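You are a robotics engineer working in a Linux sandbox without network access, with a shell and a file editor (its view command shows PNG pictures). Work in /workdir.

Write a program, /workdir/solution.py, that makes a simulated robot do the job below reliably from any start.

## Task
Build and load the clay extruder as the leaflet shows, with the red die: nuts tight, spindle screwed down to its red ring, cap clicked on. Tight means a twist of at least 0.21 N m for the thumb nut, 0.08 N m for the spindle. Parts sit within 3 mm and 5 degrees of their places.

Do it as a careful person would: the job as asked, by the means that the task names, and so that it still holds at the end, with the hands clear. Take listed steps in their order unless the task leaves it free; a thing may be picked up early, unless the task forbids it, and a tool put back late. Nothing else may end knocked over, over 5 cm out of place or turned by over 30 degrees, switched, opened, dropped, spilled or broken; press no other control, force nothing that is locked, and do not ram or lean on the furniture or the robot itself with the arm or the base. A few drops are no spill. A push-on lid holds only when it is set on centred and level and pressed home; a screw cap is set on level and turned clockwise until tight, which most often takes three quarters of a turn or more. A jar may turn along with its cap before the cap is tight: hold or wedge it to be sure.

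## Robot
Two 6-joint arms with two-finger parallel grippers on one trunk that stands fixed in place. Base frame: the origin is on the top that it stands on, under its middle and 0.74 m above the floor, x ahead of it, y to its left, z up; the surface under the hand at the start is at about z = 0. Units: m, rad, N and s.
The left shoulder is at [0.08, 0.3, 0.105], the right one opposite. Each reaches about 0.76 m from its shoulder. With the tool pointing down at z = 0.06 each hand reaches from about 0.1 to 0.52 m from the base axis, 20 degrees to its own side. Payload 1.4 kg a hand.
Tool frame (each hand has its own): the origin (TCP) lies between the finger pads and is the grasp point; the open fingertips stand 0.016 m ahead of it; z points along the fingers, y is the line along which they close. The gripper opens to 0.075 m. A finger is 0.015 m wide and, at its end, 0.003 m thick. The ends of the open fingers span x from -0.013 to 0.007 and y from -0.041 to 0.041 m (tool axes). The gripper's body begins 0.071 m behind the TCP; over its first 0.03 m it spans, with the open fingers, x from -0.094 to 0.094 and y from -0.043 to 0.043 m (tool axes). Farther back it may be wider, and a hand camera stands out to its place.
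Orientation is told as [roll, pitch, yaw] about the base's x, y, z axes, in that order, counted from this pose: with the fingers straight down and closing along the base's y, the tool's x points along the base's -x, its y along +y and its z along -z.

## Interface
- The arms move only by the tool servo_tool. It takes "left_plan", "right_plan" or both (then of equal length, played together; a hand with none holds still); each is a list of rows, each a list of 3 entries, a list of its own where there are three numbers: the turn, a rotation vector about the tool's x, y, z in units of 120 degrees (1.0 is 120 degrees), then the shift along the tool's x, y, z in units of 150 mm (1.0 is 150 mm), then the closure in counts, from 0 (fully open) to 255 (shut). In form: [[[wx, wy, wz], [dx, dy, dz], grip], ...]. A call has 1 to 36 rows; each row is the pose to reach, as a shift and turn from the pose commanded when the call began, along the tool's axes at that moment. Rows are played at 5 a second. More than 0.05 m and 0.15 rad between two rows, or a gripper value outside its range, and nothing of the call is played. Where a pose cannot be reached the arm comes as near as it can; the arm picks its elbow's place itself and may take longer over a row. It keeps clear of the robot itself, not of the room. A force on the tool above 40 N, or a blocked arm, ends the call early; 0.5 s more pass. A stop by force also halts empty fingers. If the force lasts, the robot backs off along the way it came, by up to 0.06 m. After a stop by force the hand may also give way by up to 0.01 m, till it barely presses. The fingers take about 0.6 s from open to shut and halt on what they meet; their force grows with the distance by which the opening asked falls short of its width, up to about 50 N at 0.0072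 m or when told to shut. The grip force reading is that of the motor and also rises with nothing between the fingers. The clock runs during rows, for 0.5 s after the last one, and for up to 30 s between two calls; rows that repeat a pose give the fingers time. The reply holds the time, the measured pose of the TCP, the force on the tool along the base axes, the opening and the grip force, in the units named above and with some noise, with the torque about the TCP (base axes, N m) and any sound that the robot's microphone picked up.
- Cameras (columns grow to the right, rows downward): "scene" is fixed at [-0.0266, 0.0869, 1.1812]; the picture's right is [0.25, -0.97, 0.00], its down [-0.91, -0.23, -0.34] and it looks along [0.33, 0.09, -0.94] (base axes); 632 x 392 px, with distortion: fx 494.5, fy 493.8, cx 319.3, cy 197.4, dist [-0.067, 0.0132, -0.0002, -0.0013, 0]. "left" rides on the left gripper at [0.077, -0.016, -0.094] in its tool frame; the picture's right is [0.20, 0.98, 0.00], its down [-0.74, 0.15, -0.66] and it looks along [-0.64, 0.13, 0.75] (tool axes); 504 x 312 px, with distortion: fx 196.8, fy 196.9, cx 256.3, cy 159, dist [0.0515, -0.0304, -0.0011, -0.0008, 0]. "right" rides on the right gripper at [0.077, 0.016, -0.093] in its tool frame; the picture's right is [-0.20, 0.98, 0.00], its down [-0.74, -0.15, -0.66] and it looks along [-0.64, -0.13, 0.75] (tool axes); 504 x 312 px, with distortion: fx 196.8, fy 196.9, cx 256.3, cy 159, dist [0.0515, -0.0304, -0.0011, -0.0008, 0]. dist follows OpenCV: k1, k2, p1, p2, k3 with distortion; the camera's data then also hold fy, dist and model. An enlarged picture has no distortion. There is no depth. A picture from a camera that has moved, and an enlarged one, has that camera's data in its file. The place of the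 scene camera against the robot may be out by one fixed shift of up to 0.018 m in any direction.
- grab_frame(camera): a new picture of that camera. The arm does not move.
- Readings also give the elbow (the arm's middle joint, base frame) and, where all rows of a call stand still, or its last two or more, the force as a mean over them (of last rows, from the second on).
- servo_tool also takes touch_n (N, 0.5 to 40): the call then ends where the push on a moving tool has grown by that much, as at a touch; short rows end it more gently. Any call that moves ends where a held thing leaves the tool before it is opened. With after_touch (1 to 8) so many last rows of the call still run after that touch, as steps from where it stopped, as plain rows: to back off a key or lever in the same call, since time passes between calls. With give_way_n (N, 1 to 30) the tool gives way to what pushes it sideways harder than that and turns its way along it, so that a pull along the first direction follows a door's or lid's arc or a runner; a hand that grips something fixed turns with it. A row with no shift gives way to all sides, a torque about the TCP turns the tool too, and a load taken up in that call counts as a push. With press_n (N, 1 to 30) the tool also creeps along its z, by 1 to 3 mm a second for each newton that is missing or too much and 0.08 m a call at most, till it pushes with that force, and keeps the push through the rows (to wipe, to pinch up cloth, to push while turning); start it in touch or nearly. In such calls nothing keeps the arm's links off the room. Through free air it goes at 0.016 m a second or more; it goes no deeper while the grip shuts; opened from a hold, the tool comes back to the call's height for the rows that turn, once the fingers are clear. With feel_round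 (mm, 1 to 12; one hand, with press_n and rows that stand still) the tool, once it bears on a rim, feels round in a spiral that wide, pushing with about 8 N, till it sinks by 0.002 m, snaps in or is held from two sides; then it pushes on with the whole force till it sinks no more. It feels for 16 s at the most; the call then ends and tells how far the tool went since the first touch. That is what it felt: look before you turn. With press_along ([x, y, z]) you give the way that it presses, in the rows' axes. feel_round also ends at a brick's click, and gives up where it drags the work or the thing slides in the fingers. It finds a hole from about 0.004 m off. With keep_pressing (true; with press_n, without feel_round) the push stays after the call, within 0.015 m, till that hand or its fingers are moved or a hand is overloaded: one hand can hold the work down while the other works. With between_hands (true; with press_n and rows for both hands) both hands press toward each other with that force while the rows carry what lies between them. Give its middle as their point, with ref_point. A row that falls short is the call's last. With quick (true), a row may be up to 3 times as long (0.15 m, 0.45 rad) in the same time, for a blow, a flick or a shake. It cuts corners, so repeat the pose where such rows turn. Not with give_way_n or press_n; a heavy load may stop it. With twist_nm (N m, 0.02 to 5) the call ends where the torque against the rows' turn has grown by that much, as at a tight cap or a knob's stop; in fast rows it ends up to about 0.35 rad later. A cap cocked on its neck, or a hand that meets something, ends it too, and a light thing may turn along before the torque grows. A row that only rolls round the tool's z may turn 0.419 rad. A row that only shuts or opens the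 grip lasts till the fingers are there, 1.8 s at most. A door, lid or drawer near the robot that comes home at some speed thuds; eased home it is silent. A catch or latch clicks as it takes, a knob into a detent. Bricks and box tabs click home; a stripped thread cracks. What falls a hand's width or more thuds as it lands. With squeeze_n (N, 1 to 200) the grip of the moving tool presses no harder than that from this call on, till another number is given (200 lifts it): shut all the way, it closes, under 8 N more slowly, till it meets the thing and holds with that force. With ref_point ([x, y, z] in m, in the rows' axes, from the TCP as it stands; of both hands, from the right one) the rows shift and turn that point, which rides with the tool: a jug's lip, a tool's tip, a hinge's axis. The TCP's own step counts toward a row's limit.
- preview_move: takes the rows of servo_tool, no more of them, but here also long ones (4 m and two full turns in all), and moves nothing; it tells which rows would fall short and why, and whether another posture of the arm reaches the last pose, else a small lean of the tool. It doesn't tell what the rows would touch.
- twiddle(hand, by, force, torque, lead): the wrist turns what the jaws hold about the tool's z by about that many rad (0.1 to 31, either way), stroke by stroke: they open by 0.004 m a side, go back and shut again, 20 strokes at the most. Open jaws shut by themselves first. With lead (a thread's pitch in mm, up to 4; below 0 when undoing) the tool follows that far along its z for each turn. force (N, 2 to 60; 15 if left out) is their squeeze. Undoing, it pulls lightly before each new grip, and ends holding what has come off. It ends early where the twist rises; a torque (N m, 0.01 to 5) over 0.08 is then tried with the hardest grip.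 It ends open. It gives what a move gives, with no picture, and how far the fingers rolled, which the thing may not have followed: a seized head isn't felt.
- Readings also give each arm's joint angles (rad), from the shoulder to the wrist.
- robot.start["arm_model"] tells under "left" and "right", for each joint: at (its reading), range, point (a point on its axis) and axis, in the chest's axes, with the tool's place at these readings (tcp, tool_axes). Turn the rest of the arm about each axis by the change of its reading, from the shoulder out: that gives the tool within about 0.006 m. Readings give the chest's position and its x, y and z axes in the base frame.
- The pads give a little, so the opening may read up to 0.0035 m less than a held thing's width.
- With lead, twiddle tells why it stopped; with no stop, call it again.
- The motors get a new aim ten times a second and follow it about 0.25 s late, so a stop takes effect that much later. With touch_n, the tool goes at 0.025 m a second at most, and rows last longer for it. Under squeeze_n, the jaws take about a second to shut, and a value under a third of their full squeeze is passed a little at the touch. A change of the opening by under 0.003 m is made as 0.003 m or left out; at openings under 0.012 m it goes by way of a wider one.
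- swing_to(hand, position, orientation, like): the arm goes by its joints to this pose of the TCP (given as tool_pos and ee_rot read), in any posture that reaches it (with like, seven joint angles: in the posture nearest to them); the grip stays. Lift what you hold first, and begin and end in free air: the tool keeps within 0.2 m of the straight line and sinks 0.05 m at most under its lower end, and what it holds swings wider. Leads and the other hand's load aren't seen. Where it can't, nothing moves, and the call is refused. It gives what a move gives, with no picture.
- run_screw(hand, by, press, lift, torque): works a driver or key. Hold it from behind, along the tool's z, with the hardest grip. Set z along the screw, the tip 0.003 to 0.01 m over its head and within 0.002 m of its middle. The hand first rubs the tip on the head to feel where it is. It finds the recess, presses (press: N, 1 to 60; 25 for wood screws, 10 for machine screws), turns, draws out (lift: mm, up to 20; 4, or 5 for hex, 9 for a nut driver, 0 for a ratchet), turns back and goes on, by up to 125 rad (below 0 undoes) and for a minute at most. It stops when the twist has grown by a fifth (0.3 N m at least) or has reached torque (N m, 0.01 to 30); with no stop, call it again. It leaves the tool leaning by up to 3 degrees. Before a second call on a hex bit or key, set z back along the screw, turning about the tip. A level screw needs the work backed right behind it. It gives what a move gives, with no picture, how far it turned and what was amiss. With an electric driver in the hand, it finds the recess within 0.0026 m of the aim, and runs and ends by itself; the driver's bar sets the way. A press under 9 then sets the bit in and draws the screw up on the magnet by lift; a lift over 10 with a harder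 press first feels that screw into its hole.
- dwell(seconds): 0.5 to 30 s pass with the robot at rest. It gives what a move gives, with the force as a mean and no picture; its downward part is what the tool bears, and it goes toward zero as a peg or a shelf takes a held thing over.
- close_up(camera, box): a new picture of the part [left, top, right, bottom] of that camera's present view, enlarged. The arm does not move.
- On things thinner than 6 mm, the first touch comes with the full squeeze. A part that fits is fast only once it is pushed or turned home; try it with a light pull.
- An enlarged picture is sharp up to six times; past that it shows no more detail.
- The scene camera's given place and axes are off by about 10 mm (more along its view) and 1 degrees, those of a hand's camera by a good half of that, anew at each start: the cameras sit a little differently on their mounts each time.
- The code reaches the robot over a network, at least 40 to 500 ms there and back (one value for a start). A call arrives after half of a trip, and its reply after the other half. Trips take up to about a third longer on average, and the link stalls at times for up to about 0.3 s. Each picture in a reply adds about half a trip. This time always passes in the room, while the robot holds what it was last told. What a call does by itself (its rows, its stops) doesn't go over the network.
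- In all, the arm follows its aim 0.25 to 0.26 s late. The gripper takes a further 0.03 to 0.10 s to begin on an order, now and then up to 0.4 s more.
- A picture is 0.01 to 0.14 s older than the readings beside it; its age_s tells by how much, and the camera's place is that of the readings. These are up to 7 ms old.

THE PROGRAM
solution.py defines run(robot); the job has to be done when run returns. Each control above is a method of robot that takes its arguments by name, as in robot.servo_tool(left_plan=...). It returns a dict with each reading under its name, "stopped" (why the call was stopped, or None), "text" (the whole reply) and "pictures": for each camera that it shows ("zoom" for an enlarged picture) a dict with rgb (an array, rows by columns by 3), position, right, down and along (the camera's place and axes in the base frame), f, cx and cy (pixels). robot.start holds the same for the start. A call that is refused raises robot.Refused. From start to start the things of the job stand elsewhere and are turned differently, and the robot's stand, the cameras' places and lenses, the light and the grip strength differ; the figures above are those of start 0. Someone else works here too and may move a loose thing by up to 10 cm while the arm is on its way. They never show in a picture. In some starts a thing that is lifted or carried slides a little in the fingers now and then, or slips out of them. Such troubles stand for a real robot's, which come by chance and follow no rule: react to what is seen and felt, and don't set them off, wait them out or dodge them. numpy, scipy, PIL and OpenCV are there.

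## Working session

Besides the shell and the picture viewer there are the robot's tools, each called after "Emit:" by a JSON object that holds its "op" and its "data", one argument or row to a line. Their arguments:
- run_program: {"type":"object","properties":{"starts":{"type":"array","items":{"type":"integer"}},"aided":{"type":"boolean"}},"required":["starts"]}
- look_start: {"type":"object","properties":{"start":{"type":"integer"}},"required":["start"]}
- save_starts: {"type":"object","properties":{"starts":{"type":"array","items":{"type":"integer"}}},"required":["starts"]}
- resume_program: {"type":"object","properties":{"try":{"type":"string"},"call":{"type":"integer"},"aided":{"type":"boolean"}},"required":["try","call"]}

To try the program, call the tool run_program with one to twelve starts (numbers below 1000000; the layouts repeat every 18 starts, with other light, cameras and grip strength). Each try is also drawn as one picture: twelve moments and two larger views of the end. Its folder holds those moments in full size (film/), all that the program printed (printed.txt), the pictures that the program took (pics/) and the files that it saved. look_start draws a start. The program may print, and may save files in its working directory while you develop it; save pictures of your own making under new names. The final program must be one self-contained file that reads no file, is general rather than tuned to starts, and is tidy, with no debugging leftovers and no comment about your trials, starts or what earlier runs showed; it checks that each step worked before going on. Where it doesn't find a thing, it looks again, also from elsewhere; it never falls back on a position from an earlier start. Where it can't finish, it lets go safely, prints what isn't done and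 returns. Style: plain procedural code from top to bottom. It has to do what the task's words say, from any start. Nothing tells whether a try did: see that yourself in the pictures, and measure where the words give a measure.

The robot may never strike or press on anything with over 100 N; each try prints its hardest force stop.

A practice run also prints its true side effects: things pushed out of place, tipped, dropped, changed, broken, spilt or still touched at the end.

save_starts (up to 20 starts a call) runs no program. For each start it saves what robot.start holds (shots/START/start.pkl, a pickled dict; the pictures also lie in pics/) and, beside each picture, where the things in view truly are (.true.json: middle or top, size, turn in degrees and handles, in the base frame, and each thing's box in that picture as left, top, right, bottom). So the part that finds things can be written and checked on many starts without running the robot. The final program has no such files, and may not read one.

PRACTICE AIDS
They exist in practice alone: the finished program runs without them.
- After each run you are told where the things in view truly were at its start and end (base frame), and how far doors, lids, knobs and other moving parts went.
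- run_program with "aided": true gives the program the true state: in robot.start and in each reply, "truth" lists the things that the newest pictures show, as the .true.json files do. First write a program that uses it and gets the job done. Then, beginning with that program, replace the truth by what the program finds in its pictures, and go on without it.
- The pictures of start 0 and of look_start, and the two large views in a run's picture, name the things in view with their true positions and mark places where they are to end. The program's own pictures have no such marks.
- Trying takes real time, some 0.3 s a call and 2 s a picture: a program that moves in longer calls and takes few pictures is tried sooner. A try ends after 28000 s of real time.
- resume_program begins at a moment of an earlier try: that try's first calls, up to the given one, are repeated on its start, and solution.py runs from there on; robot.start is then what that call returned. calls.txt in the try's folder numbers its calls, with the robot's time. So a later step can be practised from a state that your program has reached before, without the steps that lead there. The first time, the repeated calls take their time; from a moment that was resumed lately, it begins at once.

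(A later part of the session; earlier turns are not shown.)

```bash
cd /workdir && wc -l src/* && cat src/1_geometry.py src/2_shapes.py src/3_fit.py
```

```text
   63 src/1_geometry.py
   84 src/2_shapes.py
  154 src/3_fit.py
  116 src/4_arm.py
  128 src/5_motion.py
  217 src/6_find.py
  183 src/7_route.py
  115 src/8_calibrate.py
  145 src/9_grasp.py
  272 src/A_handle.py
   88 src/B_screw.py
  249 src/C_job.py
 1814 total
"""Builds and loads the clay extruder.

The scene camera finds the parts and the hand camera calibrates the working arm on the stand. Each part is then
measured by its outline, picked, measured again in the hand, set in its place by sight and touch, and checked.
Poses are 4 x 4 matrices in metres; the shapes of things are given in millimetres.
"""
import cv2
import numpy as np
from numpy.linalg import inv as inverse, norm
from scipy.ndimage import gaussian_filter1d
from scipy.optimize import least_squares
from scipy.sparse.csgraph import dijkstra
from scipy.spatial import ConvexHull
from scipy.spatial.transform import Rotation


class Setback(Exception):
    """A step did not work; the text says what was seen or felt."""


# ---------------------------------------------------------------- poses

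def shift(x=0., y=0., z=0.):
    pose = np.eye(4)
    pose[:3, 3] = x, y, z
    return pose


def spin(axis, angle):
    """Turns about the x, y or z axis (0, 1, 2) for one angle or an array of them."""
    pose = np.zeros(np.shape(angle) + (4, 4)) + np.eye(4)
    i, j = (axis + 1) % 3, (axis + 2) % 3
    pose[..., i, i] = pose[..., j, j] = np.cos(angle)
    pose[..., j, i] = np.sin(angle)
    pose[..., i, j] = -np.sin(angle)
    return pose


def frame(position=(0, 0, 0), turn=(0, 0, 0)):
    pose = shift(*position)
    pose[:3, :3] = Rotation.from_rotvec(turn).as_matrix()
    return pose


def rotvec(pose):
    return Rotation.from_matrix(pose[..., :3, :3].reshape(-1, 3, 3)).as_rotvec().reshape(pose.shape[:-2] + (3,))


def apply(pose, points):
    return np.asarray(points, float) @ pose[:3, :3].T + pose[:3, 3]


def nudged(pose, change, pivot):
    """The pose shifted by change[:3] and turned by change[3:] about the pivot."""
    return frame(pivot + change[:3], change[3:]) @ shift(*-pivot) @ pose


def heading(pose):
    return np.arctan2(pose[1, 0], pose[0, 0])


def wrapped(angle, period=2 * np.pi):
    return (angle + period / 2) % period - period / 2
# ---------------------------------------------------------------- shapes

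COLOURS = dict(table=(190, 165, 125), red=(182, 74, 58), steel=(150, 146, 140), mirror=(140, 126, 106),
               clay=(125, 116, 104), white=(200, 193, 175), blue=(60, 90, 101), black=(60, 60, 58),
               brass=(150, 112, 33), orange=(215, 125, 55), hole=(70, 60, 48), finger=(50, 48, 45),
               green=(55, 140, 80), yellow=(215, 180, 50), wood=(175, 135, 85))


def solid(colour, points, radius=0.):
    """A convex solid. For clearances it counts as its bounding box with corners of that radius."""
    points = np.array(points, float) / 1000
    hull, low, high = ConvexHull(points), points.min(0), points.max(0)
    return dict(colour=colour, points=points[hull.vertices], planes=np.unique(hull.equations.round(6), axis=0),
                middle=(low + high) / 2, half=(high - low) / 2, radius=radius / 1000)


def lathe(colour, profile, x=0, y=0, sides=36, phase=0):
    """Solid of revolution from (radius, height) pairs."""
    angles = np.arange(sides) * 2 * np.pi / sides + phase
    return solid(colour, [(x + r * np.cos(a), y + r * np.sin(a), z) for r, z in profile for a in angles], max(profile)[0])


def rod(colour, radius, low, high, x=0, y=0, bevel=0, foot=0):
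    return lathe(colour, [(radius - foot, low), (radius, low + foot), (radius, high - bevel), (radius - bevel, high)], x, y)


def disc(colour, radius, height, x=0, y=0, sides=36, phase=0):
    return lathe(colour, [(radius, height - .1), (radius, height + .05)], x, y, sides, phase)


def slab(colour, half_x, half_y, low, high, bevel=0):
    return solid(colour, [(i * (half_x - cut), j * (half_y - cut), z) for i in (-1, 1) for j in (-1, 1)
                          for cut, z in ((0, low), (0, high - bevel), (bevel, high))])


def die_shape(colour):
    return [rod(colour, 28, 0, 10, bevel=1), rod(colour, 22.5, 10, 16, bevel=1.5)]


def post_shape(y):
    return [rod('blue', 11, 5.5, 39.5, 0, y), rod('mirror', 7.5, 50.3, 166.7, 0, y), disc('steel', 7.5, 166.7, 0, y),
            rod('steel', 4, 166.7, 196.7, 0, y, bevel=1.3)] + [disc('steel', 6.6, 11.7, x, y * 1.332, 6, np.pi / 6) for x in (-42, 42)]


POST = .056
SHAPES = {
    'stand': [slab('blue', 55, 88, 0, 5.5), slab('blue', 37.8, 71.8, 39.5, 50.3)] + post_shape(56) + post_shape(-56),
    'die': die_shape('red'),
    'barrel': [rod('table', 28.5, 0, 84.9), disc('steel', 28.5, 85), disc('hole', 23.5, 85.05)],
    'slug': [rod('clay', 21, 0, 30, bevel=3, foot=3)],
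    'piston': [rod('white', 22.6, 0, 18), rod('steel', 11, 18, 36, bevel=1.5)],
    'crosshead': [slab('blue', 73, 16, 0, 14, bevel=1), disc('hole', 6.2, 14)] + [disc('hole', 4.7, 14, x) for x in (-56, 56)],
    'nut': [rod('brass', 14.7, 4.5, 16), rod('brass', 8.5, 0, 4.5)],
    'spindle': [rod('steel', 6, 18, 58), rod('steel', 6, -1, 14, foot=1.5), rod('red', 6.1, 14, 18), rod('steel', 14, 58, 72),
                rod('steel', 6, 72, 91), rod('steel', 4, 91, 101, bevel=1)],
    'handle': [rod('black', 14, 0, 18), slab('black', 52, 5.8, 2.3, 16)] + [rod('black', 9.9, 0, 18, x, 0, 2, 2) for x in (-52, 52)],
    'cap': [rod('orange', 11, 0, 17, bevel=2.5)],
    'green die': die_shape('green'),
    'yellow die': die_shape('yellow'),
    'block': [slab('wood', 35, 35, 0, 34), disc('hole', 6.5, 34)],
    'bag': [slab('clay', 70, 120, 0, 85, bevel=10)],
    'leaflet': [slab('white', 4, 215, 0, 325)]}
FINGER = [(16, -6, 6, 2.5), (-11, -28, 6, 7), (-50, -60, 5, 25), (-70, -90, 5, 25)]  # z, x from, x to, thickness
LYING = {'spindle': shift(z=.0125) @ spin(1, np.radians(82)) @ shift(z=-.0505)}
SYMMETRY = {'stand': np.pi, 'crosshead': np.pi, 'handle': np.pi, 'spindle': 2 * np.pi, 'block': np.pi / 2, 'bag': np.pi}


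def corners(shape):
    return np.vstack([part['points'] for part in shape])


def middle_of(thing):
    points = corners(SHAPES[thing['kind']])
    return apply(thing['pose'], (points.min(0) + points.max(0)) / 2)


def height_of(kind):
    return corners(SHAPES[kind])[:, 2].max()


def hand_shape(gap):
    body = solid('finger', [(x, y, z) for x in (-94, 8) for y in (-55, 55) for z in (-101, -70)])
    return [body] + [solid('finger', [(x, side * (500 * gap + y), z) for z, low, high, thick in section for x in (low, high)
                                      for y in (.3, thick)]) for side in (-1, 1) for section in (FINGER[:2], FINGER[1:])]
# ---------------------------------------------------------------- fitting outlines to pictures

def tint(rgb):
    """Two chroma channels and a weak lightness channel; their differences do not depend on the light."""
    return np.log(np.asarray(rgb, np.float32) + 10) @ np.array([[1, 0, .1], [-1, -1, .1], [0, 1, .1]], np.float32)


TINTS = {name: tint(rgb) for name, rgb in COLOURS.items()}


def axes_of(picture):
    pose = shift(*picture['position'])
    pose[:3, :3] = Rotation.from_matrix(np.array([picture[axis] for axis in ('right', 'down', 'along')]).T).as_matrix()
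    return pose


def make_view(picture, pose):
    smooth = cv2.GaussianBlur(np.asarray(picture['rgb'], np.float32), (0, 0), 1.)
    return dict(smooth=smooth, tint=tint(smooth), pose=pose, f=picture['f'], centre=np.array([picture['cx'], picture['cy']]),
                size=np.array(smooth.shape[1::-1]))


def pixels(view, points):
    local = apply(inverse(view['pose']), points)
    return view['centre'] + view['f'] * local[..., :2] / np.maximum(local[..., 2:], 1e-3)


def rays(view, pixel):
    flat = (np.asarray(pixel, float) - view['centre']) / view['f']
    return np.concatenate([flat, np.ones_like(flat[..., :1])], -1) @ view['pose'][:3, :3].T


def first_hit(view, pixel, bodies):
    """Depth and colour name of what the bodies (solids, pose) show at these pixels."""
    depth = np.full(len(pixel), np.inf)
    colour = np.full(len(pixel), 'table', dtype=object)
    way = rays(view, pixel)
    for solids, pose in bodies:
        eye, local = apply(inverse(pose), view['pose'][:3, 3]), way @ pose[:3, :3]
        for part in solids:
            slope = local @ part['planes'][:, :3].T
            reach = -(part['planes'] @ np.append(eye, 1)) / np.where(slope == 0, 1e-12, slope)
            enter = np.where(slope < 0, reach, 0).max(1)
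            hit = (enter < np.where(slope >= 0, reach, np.inf).min(1)) & (enter < depth)
            depth[hit], colour[hit] = enter[hit], part['colour']
    return depth, colour


def outline(view, solids, pose, others, spacing=4):
    """Visible outline points of a body, their normals in the picture and the step of tint across them."""
    points, normals, own = [], [], []
    for part in solids:
        if apply(inverse(view['pose']) @ pose, part['points'])[:, 2].min() < .01:
            continue
        flat = pixels(view, apply(pose, part['points']))
        loop = cv2.convexHull(flat.astype(np.float32), returnPoints=False)[:, 0]
        sides = flat[np.roll(loop, -1)] - flat[loop]
        ends = np.cumsum(norm(sides, axis=1))
        at = np.arange(spacing / 2, ends[-1], spacing)
        i = np.searchsorted(ends, at)
        length = norm(sides[i], axis=1)
        share = ((ends[i] - at) / length)[:, None]
        points.append(share * part['points'][loop[i]] + (1 - share) * part['points'][np.roll(loop, -1)[i]])
        normals.append(sides[i][:, ::-1] * [1, -1] / length[:, None])
        own += [part['colour']] * len(i)
    if not own:
        return np.zeros((0, 3)), np.zeros((0, 2)), np.zeros((0, 3))
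    points, normals, own = np.vstack(points), np.vstack(normals), np.array(own, dtype=object)
    flat = pixels(view, apply(pose, points))
    keep = ((flat > 6) & (flat < view['size'] - 7)).all(1)
    points, normals, own, flat = points[keep], normals[keep], own[keep], flat[keep]
    bodies = [(solids, pose)] + list(others)
    depth, inner = first_hit(view, flat - .3 * normals, bodies)
    _, outer = first_hit(view, flat + .3 * normals, bodies)
    _, deeper = first_hit(view, flat - 3 * normals, bodies)
    _, farther = first_hit(view, flat + 3 * normals, bodies)
    step = np.array([TINTS[a] - TINTS[b] for a, b in zip(inner, outer)]).reshape(-1, 3)
    keep = (inner == own) & (inner == deeper) & (outer == farther) & (norm(step, axis=1) > .13)
    keep &= depth > apply(inverse(view['pose']) @ pose, points)[:, 2] - .006
    return points[keep], normals[keep], step[keep]


def sample(image, pixel):
    pixel = pixel.astype(np.float32)
    return cv2.remap(image, pixel[..., 0], pixel[..., 1], cv2.INTER_LINEAR, borderMode=cv2.BORDER_REPLICATE)


def likeness(view, seen, step):
    """How well the seen steps of tint match the expected ones, 0 to 1. A lenient view gives some credit to any edge."""
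    size = norm(step, axis=-1)
    along = (seen * step).sum(-1) / size
    across = np.sqrt(np.maximum((seen ** 2).sum(-1) - along ** 2, 0))
    return np.clip((along - .6 * across) / (.6 * size), view.get('lenient', 0) * np.minimum(norm(seen, axis=-1) / .15, 1), 1)


def best_shift(view, flat, normals, step, reach):
    """The shift in the picture that lays an outline best on the edges there."""
    pick = slice(None, None, max(1, len(flat) // 120))
    flat, normals, step = flat[pick], normals[pick], step[pick]
    axis = np.linspace(-reach, reach, 2 * int(min(reach / 2, 25)) + 1)
    shifts = np.stack(np.meshgrid(axis, axis), -1).reshape(-1, 1, 2)
    gap = max(3, 1.2 * (axis[1] - axis[0]))
    seen = sample(view['tint'], flat - gap * normals + shifts) - sample(view['tint'], flat + gap * normals + shifts)
    score = likeness(view, seen, step).mean(1) - .03 * (shifts[:, 0] ** 2).sum(1) / reach ** 2
    return shifts[score.argmax(), 0], score.max()


def edges_near(view, flat, normals, step, reach):
    """Offsets along the normals to the edges within reach, and their likeness to the expected edge."""
    offsets = np.arange(-reach - 4, reach + 5)
    line = flat[:, None] + offsets[:, None] * normals[:, None]
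    colours, tints = sample(view['smooth'], line), sample(view['tint'], line)
    slope = norm(colours[:, 2:] - colours[:, :-2], axis=-1)
    before, here, after = slope[:, 2:-4], slope[:, 3:-3], slope[:, 4:-2]
    peak = (here > before) & (here >= after) & (here > 3)
    fine = .5 * (before - after) / np.minimum(before - 2 * here + after, -1e-6)
    seen = (tints[:, :-8] + tints[:, 2:-6] - tints[:, 6:-2] - tints[:, 8:]) / 2
    return offsets[4:-4] + np.clip(fine, -.5, .5), likeness(view, seen, step[:, None]) * peak


def fit(view, solids, guess, spread, others=(), search=0., pivot=None):
    """Pose of a body from its outline. spread: prior errors (3 shifts, 3 turns) or their covariance."""
    pivot = apply(guess, corners(solids).mean(0)) if pivot is None else pivot
    prior = inverse(np.diag(np.square(spread)) if np.ndim(spread) == 1 else spread)
    change, found = np.zeros(6), dict(pose=guess, score=0., count=0, weight=prior)
    distance = apply(inverse(view['pose']), pivot)[2]
    stages = [(14, (8, 6, 4, 3)), (6, (3, 2, 1.5)), (4, (1.5, 1.2, 1.2))]
    for stage, (reach, widths) in enumerate(stages):
        pose = nudged(guess, change, pivot)
        points, normals, step = outline(view, solids, pose, others)
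        if len(points) < 12:
            return found
        flat = pixels(view, apply(pose, points))
        if stage == 0 and search:
            flat = flat + best_shift(view, flat, normals, step, max(6, search * view['f'] / abs(distance)))[0]
        offsets, match = edges_near(view, flat, normals, step, reach)
        rows = np.arange(len(points))
        now = np.zeros(len(points))
        for width in widths:
            vote = match * np.exp(-.5 * ((offsets - now[:, None]) / width) ** 2)
            best = vote.argmax(1)
            weight = vote[rows, best] * (match[rows, best] > .15) / (2.5 * width ** 2)
            for _ in range(2):
                moved = [pixels(view, apply(nudged(guess, change + d, pivot), points)) for d in np.eye(7, 6, -1) * 1e-5]
                along = ((np.array(moved) - flat) * normals).sum(-1)
                slope = (along[1:] - along[0]).T / 1e-5
                total = slope.T @ (weight[:, None] * slope) + prior
                update = np.linalg.solve(total, slope.T @ (weight * (offsets[rows, best] - along[0])) - prior @ change)
                change = change + update
                now = along[0] + slope @ update
    miss = offsets[rows, best] - now
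    good = (match[rows, best] > .25) & (abs(miss) < 1.5)
    return dict(pose=nudged(guess, change, pivot), score=good.mean(), count=good.sum(), weight=total, change=change,
                points=points, normals=normals, good=good, seen=flat + offsets[rows, best][:, None] * normals, miss=miss)
```

```bash
cd /workdir && cat src/4_arm.py src/5_motion.py src/6_find.py
```

```text
# ---------------------------------------------------------------- the arm's kinematics and errors

LOW = np.array([-2.5, -1.536, .58, -1.536, -1.536, -2.059])
HIGH = np.array([2.5, 2.059, 3.054, 1.536, 1.536, 2.059])
UPPER_ARM, FOREARM, WRIST, HAND = .264, (.245, 0, .06), .074, (-.044, 0, -.1663)
DOWNWARD = np.diag([-1., 1, -1, 1])
LEFT_CAMERA = dict(position=(.077, -.016, -.093), right=(.2032, .9791, .0009), down=(-.7384, .1539, -.6566),
                   along=(-.643, .1328, .7542))
# What the readings do not show, as (typical value, spread); the calibration estimates it.
ERRORS = dict(offset=([0] * 6, [.002] + [.04] * 5), mount=([0] * 6, [.008, .008, .012] + [.008] * 3),
              base=([0, 0, -.003, 0, -.015, 0], [1e-5, 1e-5, .004, .005, .006, 1e-5]),
              sag=([.001, .002, .007, .014], [.001, .001, .003, .006]), slack=([.003] * 4, [.002] * 4),
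              play=([0] * 6, [.002, 1e-5, 1e-5, 1e-5, .001, .001]), stand=([0] * 3, [.05, .05, .1]))


def links(joints):
    """Frames of the upper arm, the forearm, the wrist and the tool, from the arm's foot."""
    q = np.moveaxis(np.asarray(joints), -1, 0)
    upper = spin(2, q[0]) @ shift(.02) @ spin(1, q[1])
    fore = upper @ shift(z=UPPER_ARM) @ spin(1, q[2] - np.pi / 2)
    wrist = fore @ shift(*FOREARM) @ spin(1, q[3] - np.pi / 2)
    return upper, fore, wrist, wrist @ shift(z=-WRIST) @ spin(0, q[4]) @ spin(2, q[5]) @ shift(*HAND) @ DOWNWARD


def base_of(arm):
    return arm['foot'] @ frame(*np.split(arm['errors']['base'], 2))


def tool_at(arm, joints):
    return base_of(arm) @ links(joints)[3]


def solve_links(tool):
    """Joint angles for one tool pose from the arm's foot, or an array of them; NaN where the arm is too short."""
    hand = tool @ DOWNWARD @ inverse(shift(*HAND))
    x, y, z = np.moveaxis(hand[..., :3, 3], -1, 0)
    yaw = np.arctan2(y, x)
    local = spin(2, -yaw) @ hand
    pitch = np.arctan2(local[..., 0, 2], local[..., 2, 2])
    out, up = np.hypot(x, y) - .02 + WRIST * np.sin(pitch), z + WRIST * np.cos(pitch)
    fore = norm(FOREARM)
    cosine = (out ** 2 + up ** 2 - UPPER_ARM ** 2 - fore ** 2) / (2 * UPPER_ARM * fore)
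    bend = np.arccos(np.where(abs(cosine) < 1, cosine, np.nan))
    shoulder = np.arctan2(out, up) - np.arctan2(fore * np.sin(bend), UPPER_ARM + fore * cosine)
    elbow = bend + np.arctan2(FOREARM[2], FOREARM[0])
    return np.stack([yaw, shoulder, elbow, wrapped(pitch + np.pi - shoulder - elbow),
                     -np.arcsin(np.clip(local[..., 1, 2], -1, 1)), np.arctan2(local[..., 1, 0], local[..., 1, 1])], -1)


def joints_for(arm, tool):
    return solve_links(inverse(base_of(arm)) @ tool)


def jacobian(joints):
    """Shift and turn of the TCP, in base axes, for each radian of each joint."""
    tools = links(joints + np.eye(7, 6, -1) * 1e-6)[3]
    return np.c_[tools[1:, :3, 3] - tools[0, :3, 3], rotvec(tools[1:] @ inverse(tools[0]))].T / 1e-6


def burden(joints):
    """The torques of the arm's own weight on its joints."""
    upper, fore, wrist, tool = links(joints)
    outward = spin(2, np.asarray(joints)[..., 0])[..., :3, 0]
    mass = (tool @ [-.04, 0, -.11, 1])[..., :3]
    shoulder, elbow, pitch, hand = [(point * outward).sum(-1) for point in (upper[..., :3, 3], fore[..., :3, 3], wrist[..., :3, 3], mass)]
    sideways = (np.cross(mass - (wrist @ [0, 0, -WRIST, 1])[..., :3], [0, 0, -1]) * wrist[..., :3, 0]).sum(-1)
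    return 9.8 * np.stack([0 * hand, 1.2 * elbow + .9 * (pitch + hand) - 3 * shoulder, .9 * (pitch + hand - 2 * elbow),
                           .9 * (hand - pitch), .7 * sideways, 0 * hand], -1)


def bending(arm, joints):
    """How far the true joints lie from the motors: fixed offsets, and sag and slack under the arm's weight."""
    torque = burden(joints)
    return arm['errors']['offset'] + torque * np.pad(arm['errors']['sag'], 1) + np.tanh(torque / .05) * np.pad(arm['errors']['slack'], 1)


def true_joints(arm, motor_angles, way):
    return motor_angles + bending(arm, motor_angles) + arm['errors']['play'] * way


def motors_for(arm, joints):
    return joints - bending(arm, joints - arm['errors']['offset'])


def leeway(arm, joints):
    """Distance to the nearest joint limit, negative where the joints cannot be reached."""
    angles = joints - arm['errors']['offset']
    return np.nan_to_num(np.minimum(angles - LOW, HIGH - angles).min(-1), nan=-1.)


def mount_of(arm):
    mount = axes_of(LEFT_CAMERA)
    if arm['hand'] == 'right':
        mount = np.diag([1, -1, 1, 1]) @ mount @ np.diag([-1, 1, 1, 1])
    return mount @ frame(*np.split(arm['errors']['mount'], 2))


def reading(arm, name):
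    return np.array(arm['reply'][arm['hand'] + '_' + name])


def motors(arm):
    """The motors' angles; they follow from the tool's reading more finely than they are read themselves."""
    q, side = reading(arm, 'joint angles'), np.sign(arm['foot'][1, 3])
    coarse = np.array([-side * q[0], q[1], q[3], q[4], side * (q[5] - np.pi / 2), side * q[6]])
    tool = frame(reading(arm, 'tool_pos'), Rotation.from_euler('xyz', reading(arm, 'ee_rot')).as_rotvec()) @ DOWNWARD
    fine = solve_links(inverse(arm['foot']) @ tool)
    return fine if abs(fine - coarse).max() < .006 else coarse


def joints_now(arm):
    return true_joints(arm, motors(arm), arm['way'])


def tool_now(arm):
    return tool_at(arm, joints_now(arm))
# ---------------------------------------------------------------- moving the soft joints

STICTION = np.array([8, 7, 10, 15, 17, 17]) / 1000  # how far a joint trails its aim, and more for each N m of burden
RUBBING = np.array([0, 2, 1.6, 5, 25, 0]) / 1000
DROOP = np.array([0, .1, .5, 1, 10, 0]) / 1000
STIFFNESS = np.array([80, 80, 70, 11, 9, 8])
WEIGHTS = dict(die=.3, barrel=1.85, slug=.7, piston=.8, crosshead=1.6, nut=.5, spindle=1., handle=.3, cap=.05)


def new_arm(robot, hand):
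    arm = dict(robot=robot, hand=hand, foot=shift(.06, .3 if hand == 'left' else -.3, .105), reply=robot.start, grip=0,
               way=np.zeros(6), errors={name: np.array(value, float) for name, (value, _) in ERRORS.items()},
               lenses=robot.start['pictures'], scene=axes_of(robot.start['pictures']['scene']), things=[], doubted=[],
               held=None, thread=None, stiction=STICTION, heard='', barred=[], bare=np.zeros((0, 3)), dice=np.random.default_rng(0))
    anchor(arm)
    return arm


def call(arm, control, **arguments):
    """Uses one of the robot's controls, keeps its readings and sounds, and notes which way each motor last turned."""
    before = motors(arm)
    try:
        arm['reply'] = getattr(arm['robot'], control)(**arguments)
    except arm['robot'].Refused as refusal:
        raise Setback(f'a move was refused ({refusal})')
    arm['heard'] += str(arm['reply'].get('heard', ''))
    arm['way'] = np.clip(arm['way'] + (motors(arm) - before) / .002, -1, 1)
    return arm['reply']


def anchor(arm):
    """Makes the commanded pose known by commanding the place where the arm stands; if refused, after the next move."""
    arm['aim'] = np.clip(motors(arm), LOW + .01, HIGH - .01)
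    tool = arm['foot'] @ links(arm['aim'])[3]
    angles = Rotation.from_matrix((tool @ DOWNWARD)[:3, :3]).as_euler('xyz')
    try:
        call(arm, 'swing_to', hand=arm['hand'], position=tool[:3, 3].tolist(), orientation=angles.tolist())
        arm['anchored'] = True
    except Setback:
        arm['anchored'] = False


def divide(start, goal, step=.04, turn=.12):
    """Evenly spaced joint rows from start to goal with no more than this shift and turn of the tool in each."""
    ends = links(np.linspace(start, goal, 21))[3]
    moves = inverse(ends[:-1]) @ ends[1:]
    count = 20 * max(norm(moves[:, :3, 3], axis=1).max() / step, norm(rotvec(moves), axis=1).max() / turn)
    return list(np.linspace(start, goal, int(count) + 2)[1:])


def play(arm, aims, **options):
    """Plays rows of motor angles. Returns why the arm stopped early, or None."""
    aims = list(np.clip(aims, LOW + .002, HIGH - .002))
    aims = [row for a, b in zip([arm['aim']] + aims, aims) for row in divide(a, b, .049, .148)]
    for first in range(0, len(aims), 36):
        batch = aims[first:first + 36]
        moves = inverse(links(arm['aim'])[3]) @ links(batch)[3]
        rows = [[(rotvec(move) / np.radians(120)).tolist(), (move[:3, 3] / .15).tolist(), arm['grip']] for move in moves]
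        reply = call(arm, 'servo_tool', **{arm['hand'] + '_plan': rows}, **options)
        arm['aim'] = batch[-1]
        stopped = reply['stopped'] or ('out of reach' if 'out of reach' in reply['text'] else None)
        if stopped == 'out of reach':
            failed = min(norm(np.array(batch) - motors(arm), axis=1).argmin() + 2, len(batch) - 1)
            arm['barred'].append(true_joints(arm, batch[failed], 0))
        if stopped:
            anchor(arm)
            return stopped
    if not arm['anchored']:
        anchor(arm)
    return None


def strain(arm, joints, push, twist):
    """How far the motors must aim beyond the joints to bear the held part, push it down and twist it clockwise."""
    if not arm['held']:
        return np.zeros(6)
    force = np.array([0, 0, WEIGHTS[arm['held']['kind']] - push])
    lever = links(joints)[3][:3, :3] @ middle_of(arm['held'])
    return jacobian(joints).T @ np.r_[force, np.cross(lever, force) - [0, 0, twist]] / STIFFNESS


def follow(arm, path, push=0., twist=0., **options):
    """Moves the motors along a path, leading each joint by its friction so that it arrives, and learns that friction."""
    path = np.array([motors(arm)] + list(path))
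    steps, whole, torques = np.diff(path, axis=0), path[-1] - path[0], burden(path[1:])
    ways = np.where(abs(steps) > .002, np.sign(steps), np.sign(whole) * (abs(whole) > .0015))
    plain = np.array([row + strain(arm, row, push, twist) for row in path[1:]]) - DROOP * torques
    aims = list(plain + ways * (arm['stiction'] + RUBBING * abs(torques)))
    stopped = play(arm, aims + [aims[-1]] * 2 + [plain[-1]], **options)
    if not (stopped or push or twist):
        short = np.clip((path[-1] - motors(arm)) * ways[-1], -.01, .01) * (whole * ways[-1] > .04)
        arm['stiction'] = np.clip(arm['stiction'] + .15 * short, STICTION / 3, STICTION * 2)
    return stopped


def between(start, goal, step=.01):
    """Tool poses along the straight line from start to goal."""
    turn = rotvec(inverse(start) @ goal)
    count = int(max(norm(goal[:3, 3] - start[:3, 3]) / step, norm(turn) / .1)) + 1
    return np.array([shift(*(goal - start)[:3, 3] * share) @ start @ frame(turn=turn * share) for share in np.linspace(0, 1, count + 1)[1:]])


def aims_for(arm, tools):
    joints = joints_for(arm, np.array(tools))
    if leeway(arm, joints).min() < -.02:
        raise Setback('a pose is out of reach')
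    return motors_for(arm, joints)


def glide(arm, goal, step=.01, **options):
    """Moves the tool in a straight line."""
    return follow(arm, aims_for(arm, between(tool_now(arm), goal, step)), **options)


def settle(arm, goal, tolerance=.0007, tries=7):
    """Repeats a move until the fingertips stand at the goal, to twice the tolerance in height."""
    for _ in range(tries):
        tool = tool_now(arm)
        if norm((tool - goal)[:3] @ [0, 0, .016, 1] * [1, 1, .5]) < tolerance and norm(rotvec(inverse(goal) @ tool)) < .012:
            break
        follow(arm, aims_for(arm, [goal]))


def set_gap(arm, gap, **options):
    """Opens or shuts the fingers. Returns the gap that they reach."""
    arm['grip'] = int(np.clip(round(255 * (1 - gap / .075)), 0, 255))
    play(arm, [arm['aim']] * 3, **options)
    return reading(arm, 'finger_gap')
# ---------------------------------------------------------------- finding things on the table

COUNTS = {'stand': 1, 'die': 1, 'green die': 1, 'yellow die': 1, 'cap': 1, 'nut': 2, 'crosshead': 1, 'handle': 1,
          'block': 1, 'bag': 1, 'barrel': 1, 'piston': 1, 'slug': 2, 'spindle': 1}
SEEN = .22  # the least quality of a measurement that counts
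CELL = .0025
GRID = np.stack(np.meshgrid(np.arange(.02, .8, CELL), np.arange(-1, 1, CELL), indexing='ij'), -1)


def cells_of(places):
    """The grid's indices at these places."""
    return tuple(np.moveaxis(np.clip(((places - GRID[0, 0]) / CELL).astype(int), 0, np.array(GRID.shape[:2]) - 1), -1, 0))


def camera_pose(arm, camera):
    return arm['scene'] if camera == 'scene' else tool_now(arm) @ mount_of(arm)


def look(arm, camera, points=None, margin=0.):
    """An enlarged view of these points and a margin in metres round them, or the whole view. None if out of sight."""
    lens, pose = arm['lenses'][camera], camera_pose(arm, camera)
    size = np.array(np.shape(lens['rgb'])[1::-1])
    middle, half = size / 2, size / 2
    if points is not None:
        local = apply(inverse(pose), points)
        if local[:, 2].min() < .01:
            return None
        flat = np.clip(local[:, :2] / local[:, 2:], -1.4, 1.4)
        radial = np.polyval([*lens.get('dist', [0, 0])[1::-1], 1], (flat ** 2).sum(1, keepdims=True))
        flat = flat * radial * lens['f'] + [lens['cx'], lens['cy']]
        middle = (flat.min(0) + flat.max(0)) / 2
        if (middle < 0).any() or (middle > size).any():
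            return None
        half = size / 2 * np.clip(((np.ptp(flat, axis=0) + 2 * margin * lens['f'] / local[:, 2].mean()) / size).max(), 1 / 6, 1)
        middle = np.clip(middle, half, size - half)
    box = np.r_[middle - half, middle + half].round().astype(int).tolist()
    return make_view(arm['robot'].close_up(camera=camera, box=box)['pictures']['zoom'], pose)


def likelihood(tints, colour):
    """How much these tints, counted from the table's, speak for a colour, 0 to 1."""
    table = np.exp(-.5 * ((tints / [.05, .06, .12]) ** 2).sum(-1))
    if colour == 'table':
        return table / (table + .1)
    expected = TINTS[colour] - TINTS['table']
    chroma, lightness = .04 + .17 * norm(expected[:2]), .15 if colour in ('steel', 'mirror', 'brass') else .075
    own = np.exp(-.5 * (((tints - expected) / [chroma, chroma, lightness]) ** 2).sum(-1))
    return own / (own + table + .1)


def plan_view(view, height):
    """The view's tints laid on the grid at this height, counted from the table's; far off where nothing is seen."""
    flat = pixels(view, np.dstack([GRID, np.full(GRID.shape[:2], height)]))
    seen = ((flat > 0) & (flat < view['size'] - 1)).all(-1)
    tints = sample(view['tint'], np.clip(flat, -1, 9999))
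    table = seen & (abs(GRID - [.35, 0]) < [.25, .6]).all(-1)
    return np.where(seen[..., None], tints - np.median(tints[table], 0) if table.any() else 9, 9)


def footprint(kind, pose):
    """The colours that a thing shows from above, cell by cell, and the height at which it shows most."""
    reach = int(norm(apply(pose, corners(SHAPES[kind]))[:, :2], axis=1).max() / CELL) + 6
    cells = np.stack(np.meshgrid(*[np.arange(-reach, reach + 1)] * 2, indexing='ij'), -1)
    above = dict(pose=shift(z=10) @ spin(0, np.pi), f=10 / CELL, centre=np.zeros(2))
    depth, colour = first_hit(above, cells.reshape(-1, 2) * [1, -1], [(SHAPES[kind], pose)])
    return colour.reshape(cells.shape[:2]), 10 - np.median(depth[np.isfinite(depth)])


def candidates(view, kind, count, taken):
    """The likeliest poses of a kind of thing, by its colours and its shape from above, with bare table round it."""
    lying = LYING.get(kind, np.eye(4))
    colours, height = footprint(kind, lying)
    tints = plan_view(view, height)
    body = (colours != 'table').astype(np.uint8)
    masks = {name: colours == name for name in set(colours.ravel()) if (colours == name).sum() > 8}
    masks['table'] = cv2.dilate(body, np.ones((11, 11))) - cv2.dilate(body, np.ones((5, 5)))
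    chances = {name: np.float32(likelihood(tints, name)) for name in masks}
    yaws, scores = np.arange(0, SYMMETRY.get(kind, .1), np.radians(10)), []
    for yaw in yaws:
        turn = cv2.getRotationMatrix2D((len(body) // 2,) * 2, np.degrees(yaw), 1)
        sums = {name: cv2.filter2D(chances[name], -1, cv2.warpAffine(np.float32(mask), turn, body.shape),
                                   borderType=cv2.BORDER_CONSTANT) for name, mask in masks.items()}
        scores.append(sums.pop('table') / masks['table'].sum() * sum(sums.values()) / body.sum())
    best, found = np.max(scores, 0) * ~taken, []
    while len(found) < count and best.max() > .12:
        cell = np.unravel_index(best.argmax(), best.shape)
        found.append(shift(*GRID[cell]) @ spin(2, yaws[np.argmax([score[cell] for score in scores])]) @ lying)
        best[norm(GRID - GRID[cell], axis=-1) < .025] = 0
    return found


def agreement(view, solids, pose, others=()):
    """How well a body's colours at this pose match the view, 0 to 1; NaN if it is mostly hidden."""
    flat = pixels(view, apply(pose, corners(solids)))
    room = .3 * np.ptp(flat, axis=0).max()
    low, high = np.maximum(flat.min(0) - room, 0), np.minimum(flat.max(0) + room, view['size'] - 1)
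    spots = np.stack(np.meshgrid(*np.linspace(low, high, 40).T), -1).reshape(-1, 2)
    (depth, colour), (hiding, _) = first_hit(view, spots, [(solids, pose)]), first_hit(view, spots, others)
    own, table = (colour != 'table') & (depth < hiding), np.isinf(depth) & np.isinf(hiding)
    inside = ((flat > 0) & (flat < view['size'])).all(1).mean()
    if (depth < hiding).sum() * inside < .45 * np.isfinite(depth).sum() or min(own.sum(), table.sum()) < 10:
        return np.nan
    tints = sample(view['tint'], spots[None])[0]
    strange = norm((tints - TINTS['table']) * [1, 1, .3], axis=1)
    tints = tints - np.median(tints[table & (strange <= np.median(strange[table]))], 0)
    return sum(likelihood(tints[own & (colour == name)], name).sum() for name in set(colour[own])) / own.sum()


def bodies(things, but=None):
    return [(SHAPES[thing['kind']], thing['pose']) for thing in things if thing is not but]


def in_view(arm, camera, but=None):
    """The bodies that may hide a thing from this camera or stand behind it."""
    known = bodies([thing for thing in arm['things'] if thing['kind'] not in ('leaflet', 'bag')], but)
    if camera == 'scene':
        return known
    return known + [(hand_shape(reading(arm, 'finger_gap')), tool_now(arm))]


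def slot_along_y(view, pose):
    """The die's pose, turned so that its y axis runs along the slot: the darkest line across the boss."""
    poses = pose @ spin(2, np.radians(np.arange(-90, 90, 1.)))
    line = [(x, y, .016) for x in (-.0015, 0, .0015) for y in np.linspace(-.012, .012, 25)]
    lightness = sample(view['smooth'], np.array([pixels(view, apply(turned, line)) for turned in poses])).mean((1, 2))
    return poses[gaussian_filter1d(lightness, 4, mode='wrap').argmin()]


def measure(arm, camera, kind, guess, doubt, listed=None):
    """Fits a thing that stands on the table within doubt of the guess. Returns its pose and the quality (0 to 1, or NaN)."""
    shape, others = SHAPES[kind], in_view(arm, camera, listed)
    view = look(arm, camera, apply(guess, corners(shape)), doubt + .008)
    if view is None:
        return guess, np.nan
    height = .015 if camera == 'scene' else .002
    spread = [doubt + .002, doubt + .002, height, .01, .01, .15 if kind in SYMMETRY else 1e-3]
    found = fit(view, shape, guess, spread, others, search=doubt)
    found = fit(view, shape, found['pose'], spread, others, search=.003)
    if listed or kind == 'bag':
        found = fit(dict(view, lenient=.6), shape, found['pose'], spread, others)
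    pose = slot_along_y(view, found['pose']) if kind == 'die' else found['pose']
    return pose, found['score'] * agreement(view, shape, pose, others) * min(1, found['count'] / 25)


def on_table(arm, camera, kind, pose, give=0.):
    """The pose moved along the line of sight until the thing rests on the table, whose height may be out by the give."""
    lying, eye = LYING.get(kind, np.eye(4)), camera_pose(arm, camera)[:3, 3]
    foot = pose @ inverse(lying)
    place = eye + (foot[:3, 3] - eye) * (eye[2] - np.clip(foot[2, 3], -give, give)) / (eye[2] - foot[2, 3])
    return shift(*place) @ spin(2, heading(foot)) @ lying


def covered(things):
    """The cells of the grid that these things cover."""
    taken = np.zeros(GRID.shape[:2], np.uint8)
    for solids, pose in bodies(things):
        cells = (apply(pose, corners(solids))[:, :2] - GRID[0, 0]) / CELL
        cv2.fillConvexPoly(taken, cv2.convexHull(np.int32(cells[:, ::-1])), 1)
    return taken > 0


def out_of_reach(arm):
    """The cells of the grid that are too far from the shoulder on the stand's side to matter."""
    sides = [np.sign(thing['pose'][1, 3]) for thing in arm['things'] if thing['kind'] == 'stand'] or [-1, 1]
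    return np.min([norm(GRID - [.06, .3 * side], axis=-1) for side in sides], 0) > .66


def find_leaflet(view):
    """The leaflet leans back from its foot: a straight edge as long as its width, with white behind it and none before."""
    white = np.float32(likelihood(plan_view(view, 0), 'white') > .4)
    cells, yaws, scores = np.mgrid[-120:121, -120:121] * CELL, np.radians(np.arange(-30, 31, 2)), []
    for yaw in yaws:
        behind, along = np.tensordot(spin(2, -yaw)[:2, :2], cells, 1)
        edge = np.sign(behind) * (abs(behind) < .02) * np.where(abs(along) < .212, 1, -(abs(along) < .29).astype(int))
        scores.append(cv2.filter2D(white, -1, np.float32(edge)) * CELL ** 2 / (.02 * .424))
    turn, *cell = np.unravel_index(np.argmax(scores), np.shape(scores))
    pose = shift(*GRID[tuple(cell)]) @ spin(2, yaws[turn]) @ spin(1, np.radians(35))
    return [dict(kind='leaflet', pose=pose)] if np.max(scores) > .4 else []


def bare_table(view):
    """Points of the table that this view shows with nothing near them."""
    bare = cv2.blur(np.float32(likelihood(plan_view(view, 0), 'table') > .5), (28, 28))[::8, ::8] > .93
    return np.c_[GRID[::8, ::8][bare], np.zeros(bare.sum())]


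def missing(arm):
    kinds = [thing['kind'] for thing in arm['things']]
    return {kind: count - kinds.count(kind) for kind, count in COUNTS.items() if kinds.count(kind) < count}


def list_found(arm, thing):
    """Lists a thing in place of a doubted one. If it lies where that was missed, it is only hard to see there."""
    arm['things'].append(thing)
    away = [norm((other['pose'] - thing['pose'])[:2, 3]) if other['kind'] == thing['kind'] else np.inf for other in arm['doubted']]
    thing['faint'] = min(away, default=np.inf) < .012
    arm['doubted'] = [other for other, distance in zip(arm['doubted'], away)
                      if np.isinf(distance) or (thing['kind'] in missing(arm) and distance > .03)]


def scan(arm, camera):
    """Adds to the list of things those that are missing from it and that this camera shows now."""
    view = look(arm, camera)
    if camera == 'scene':
        arm['bare'] = np.vstack([arm['bare'], bare_table(view)])
        if not any(thing['kind'] == 'leaflet' for thing in arm['things']):
            arm['things'] += find_leaflet(view)
    for kind, count in missing(arm).items():
        found = []
        for guess in candidates(view, kind, count + 3, covered(arm['things']) | out_of_reach(arm)):
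            pose, quality = measure(arm, camera, kind, guess, .03 if kind in ('stand', 'bag') else .01)
            found.append((np.nan_to_num(quality), dict(kind=kind, pose=on_table(arm, camera, kind, pose))))
            if sum(quality > .45 for quality, _ in found) >= count:
                break
        for quality, thing in sorted(found, key=lambda item: -item[0]):
            if quality > SEEN and kind in missing(arm) and not covered(arm['things'])[cells_of(middle_of(thing)[:2])]:
                list_found(arm, thing)
```

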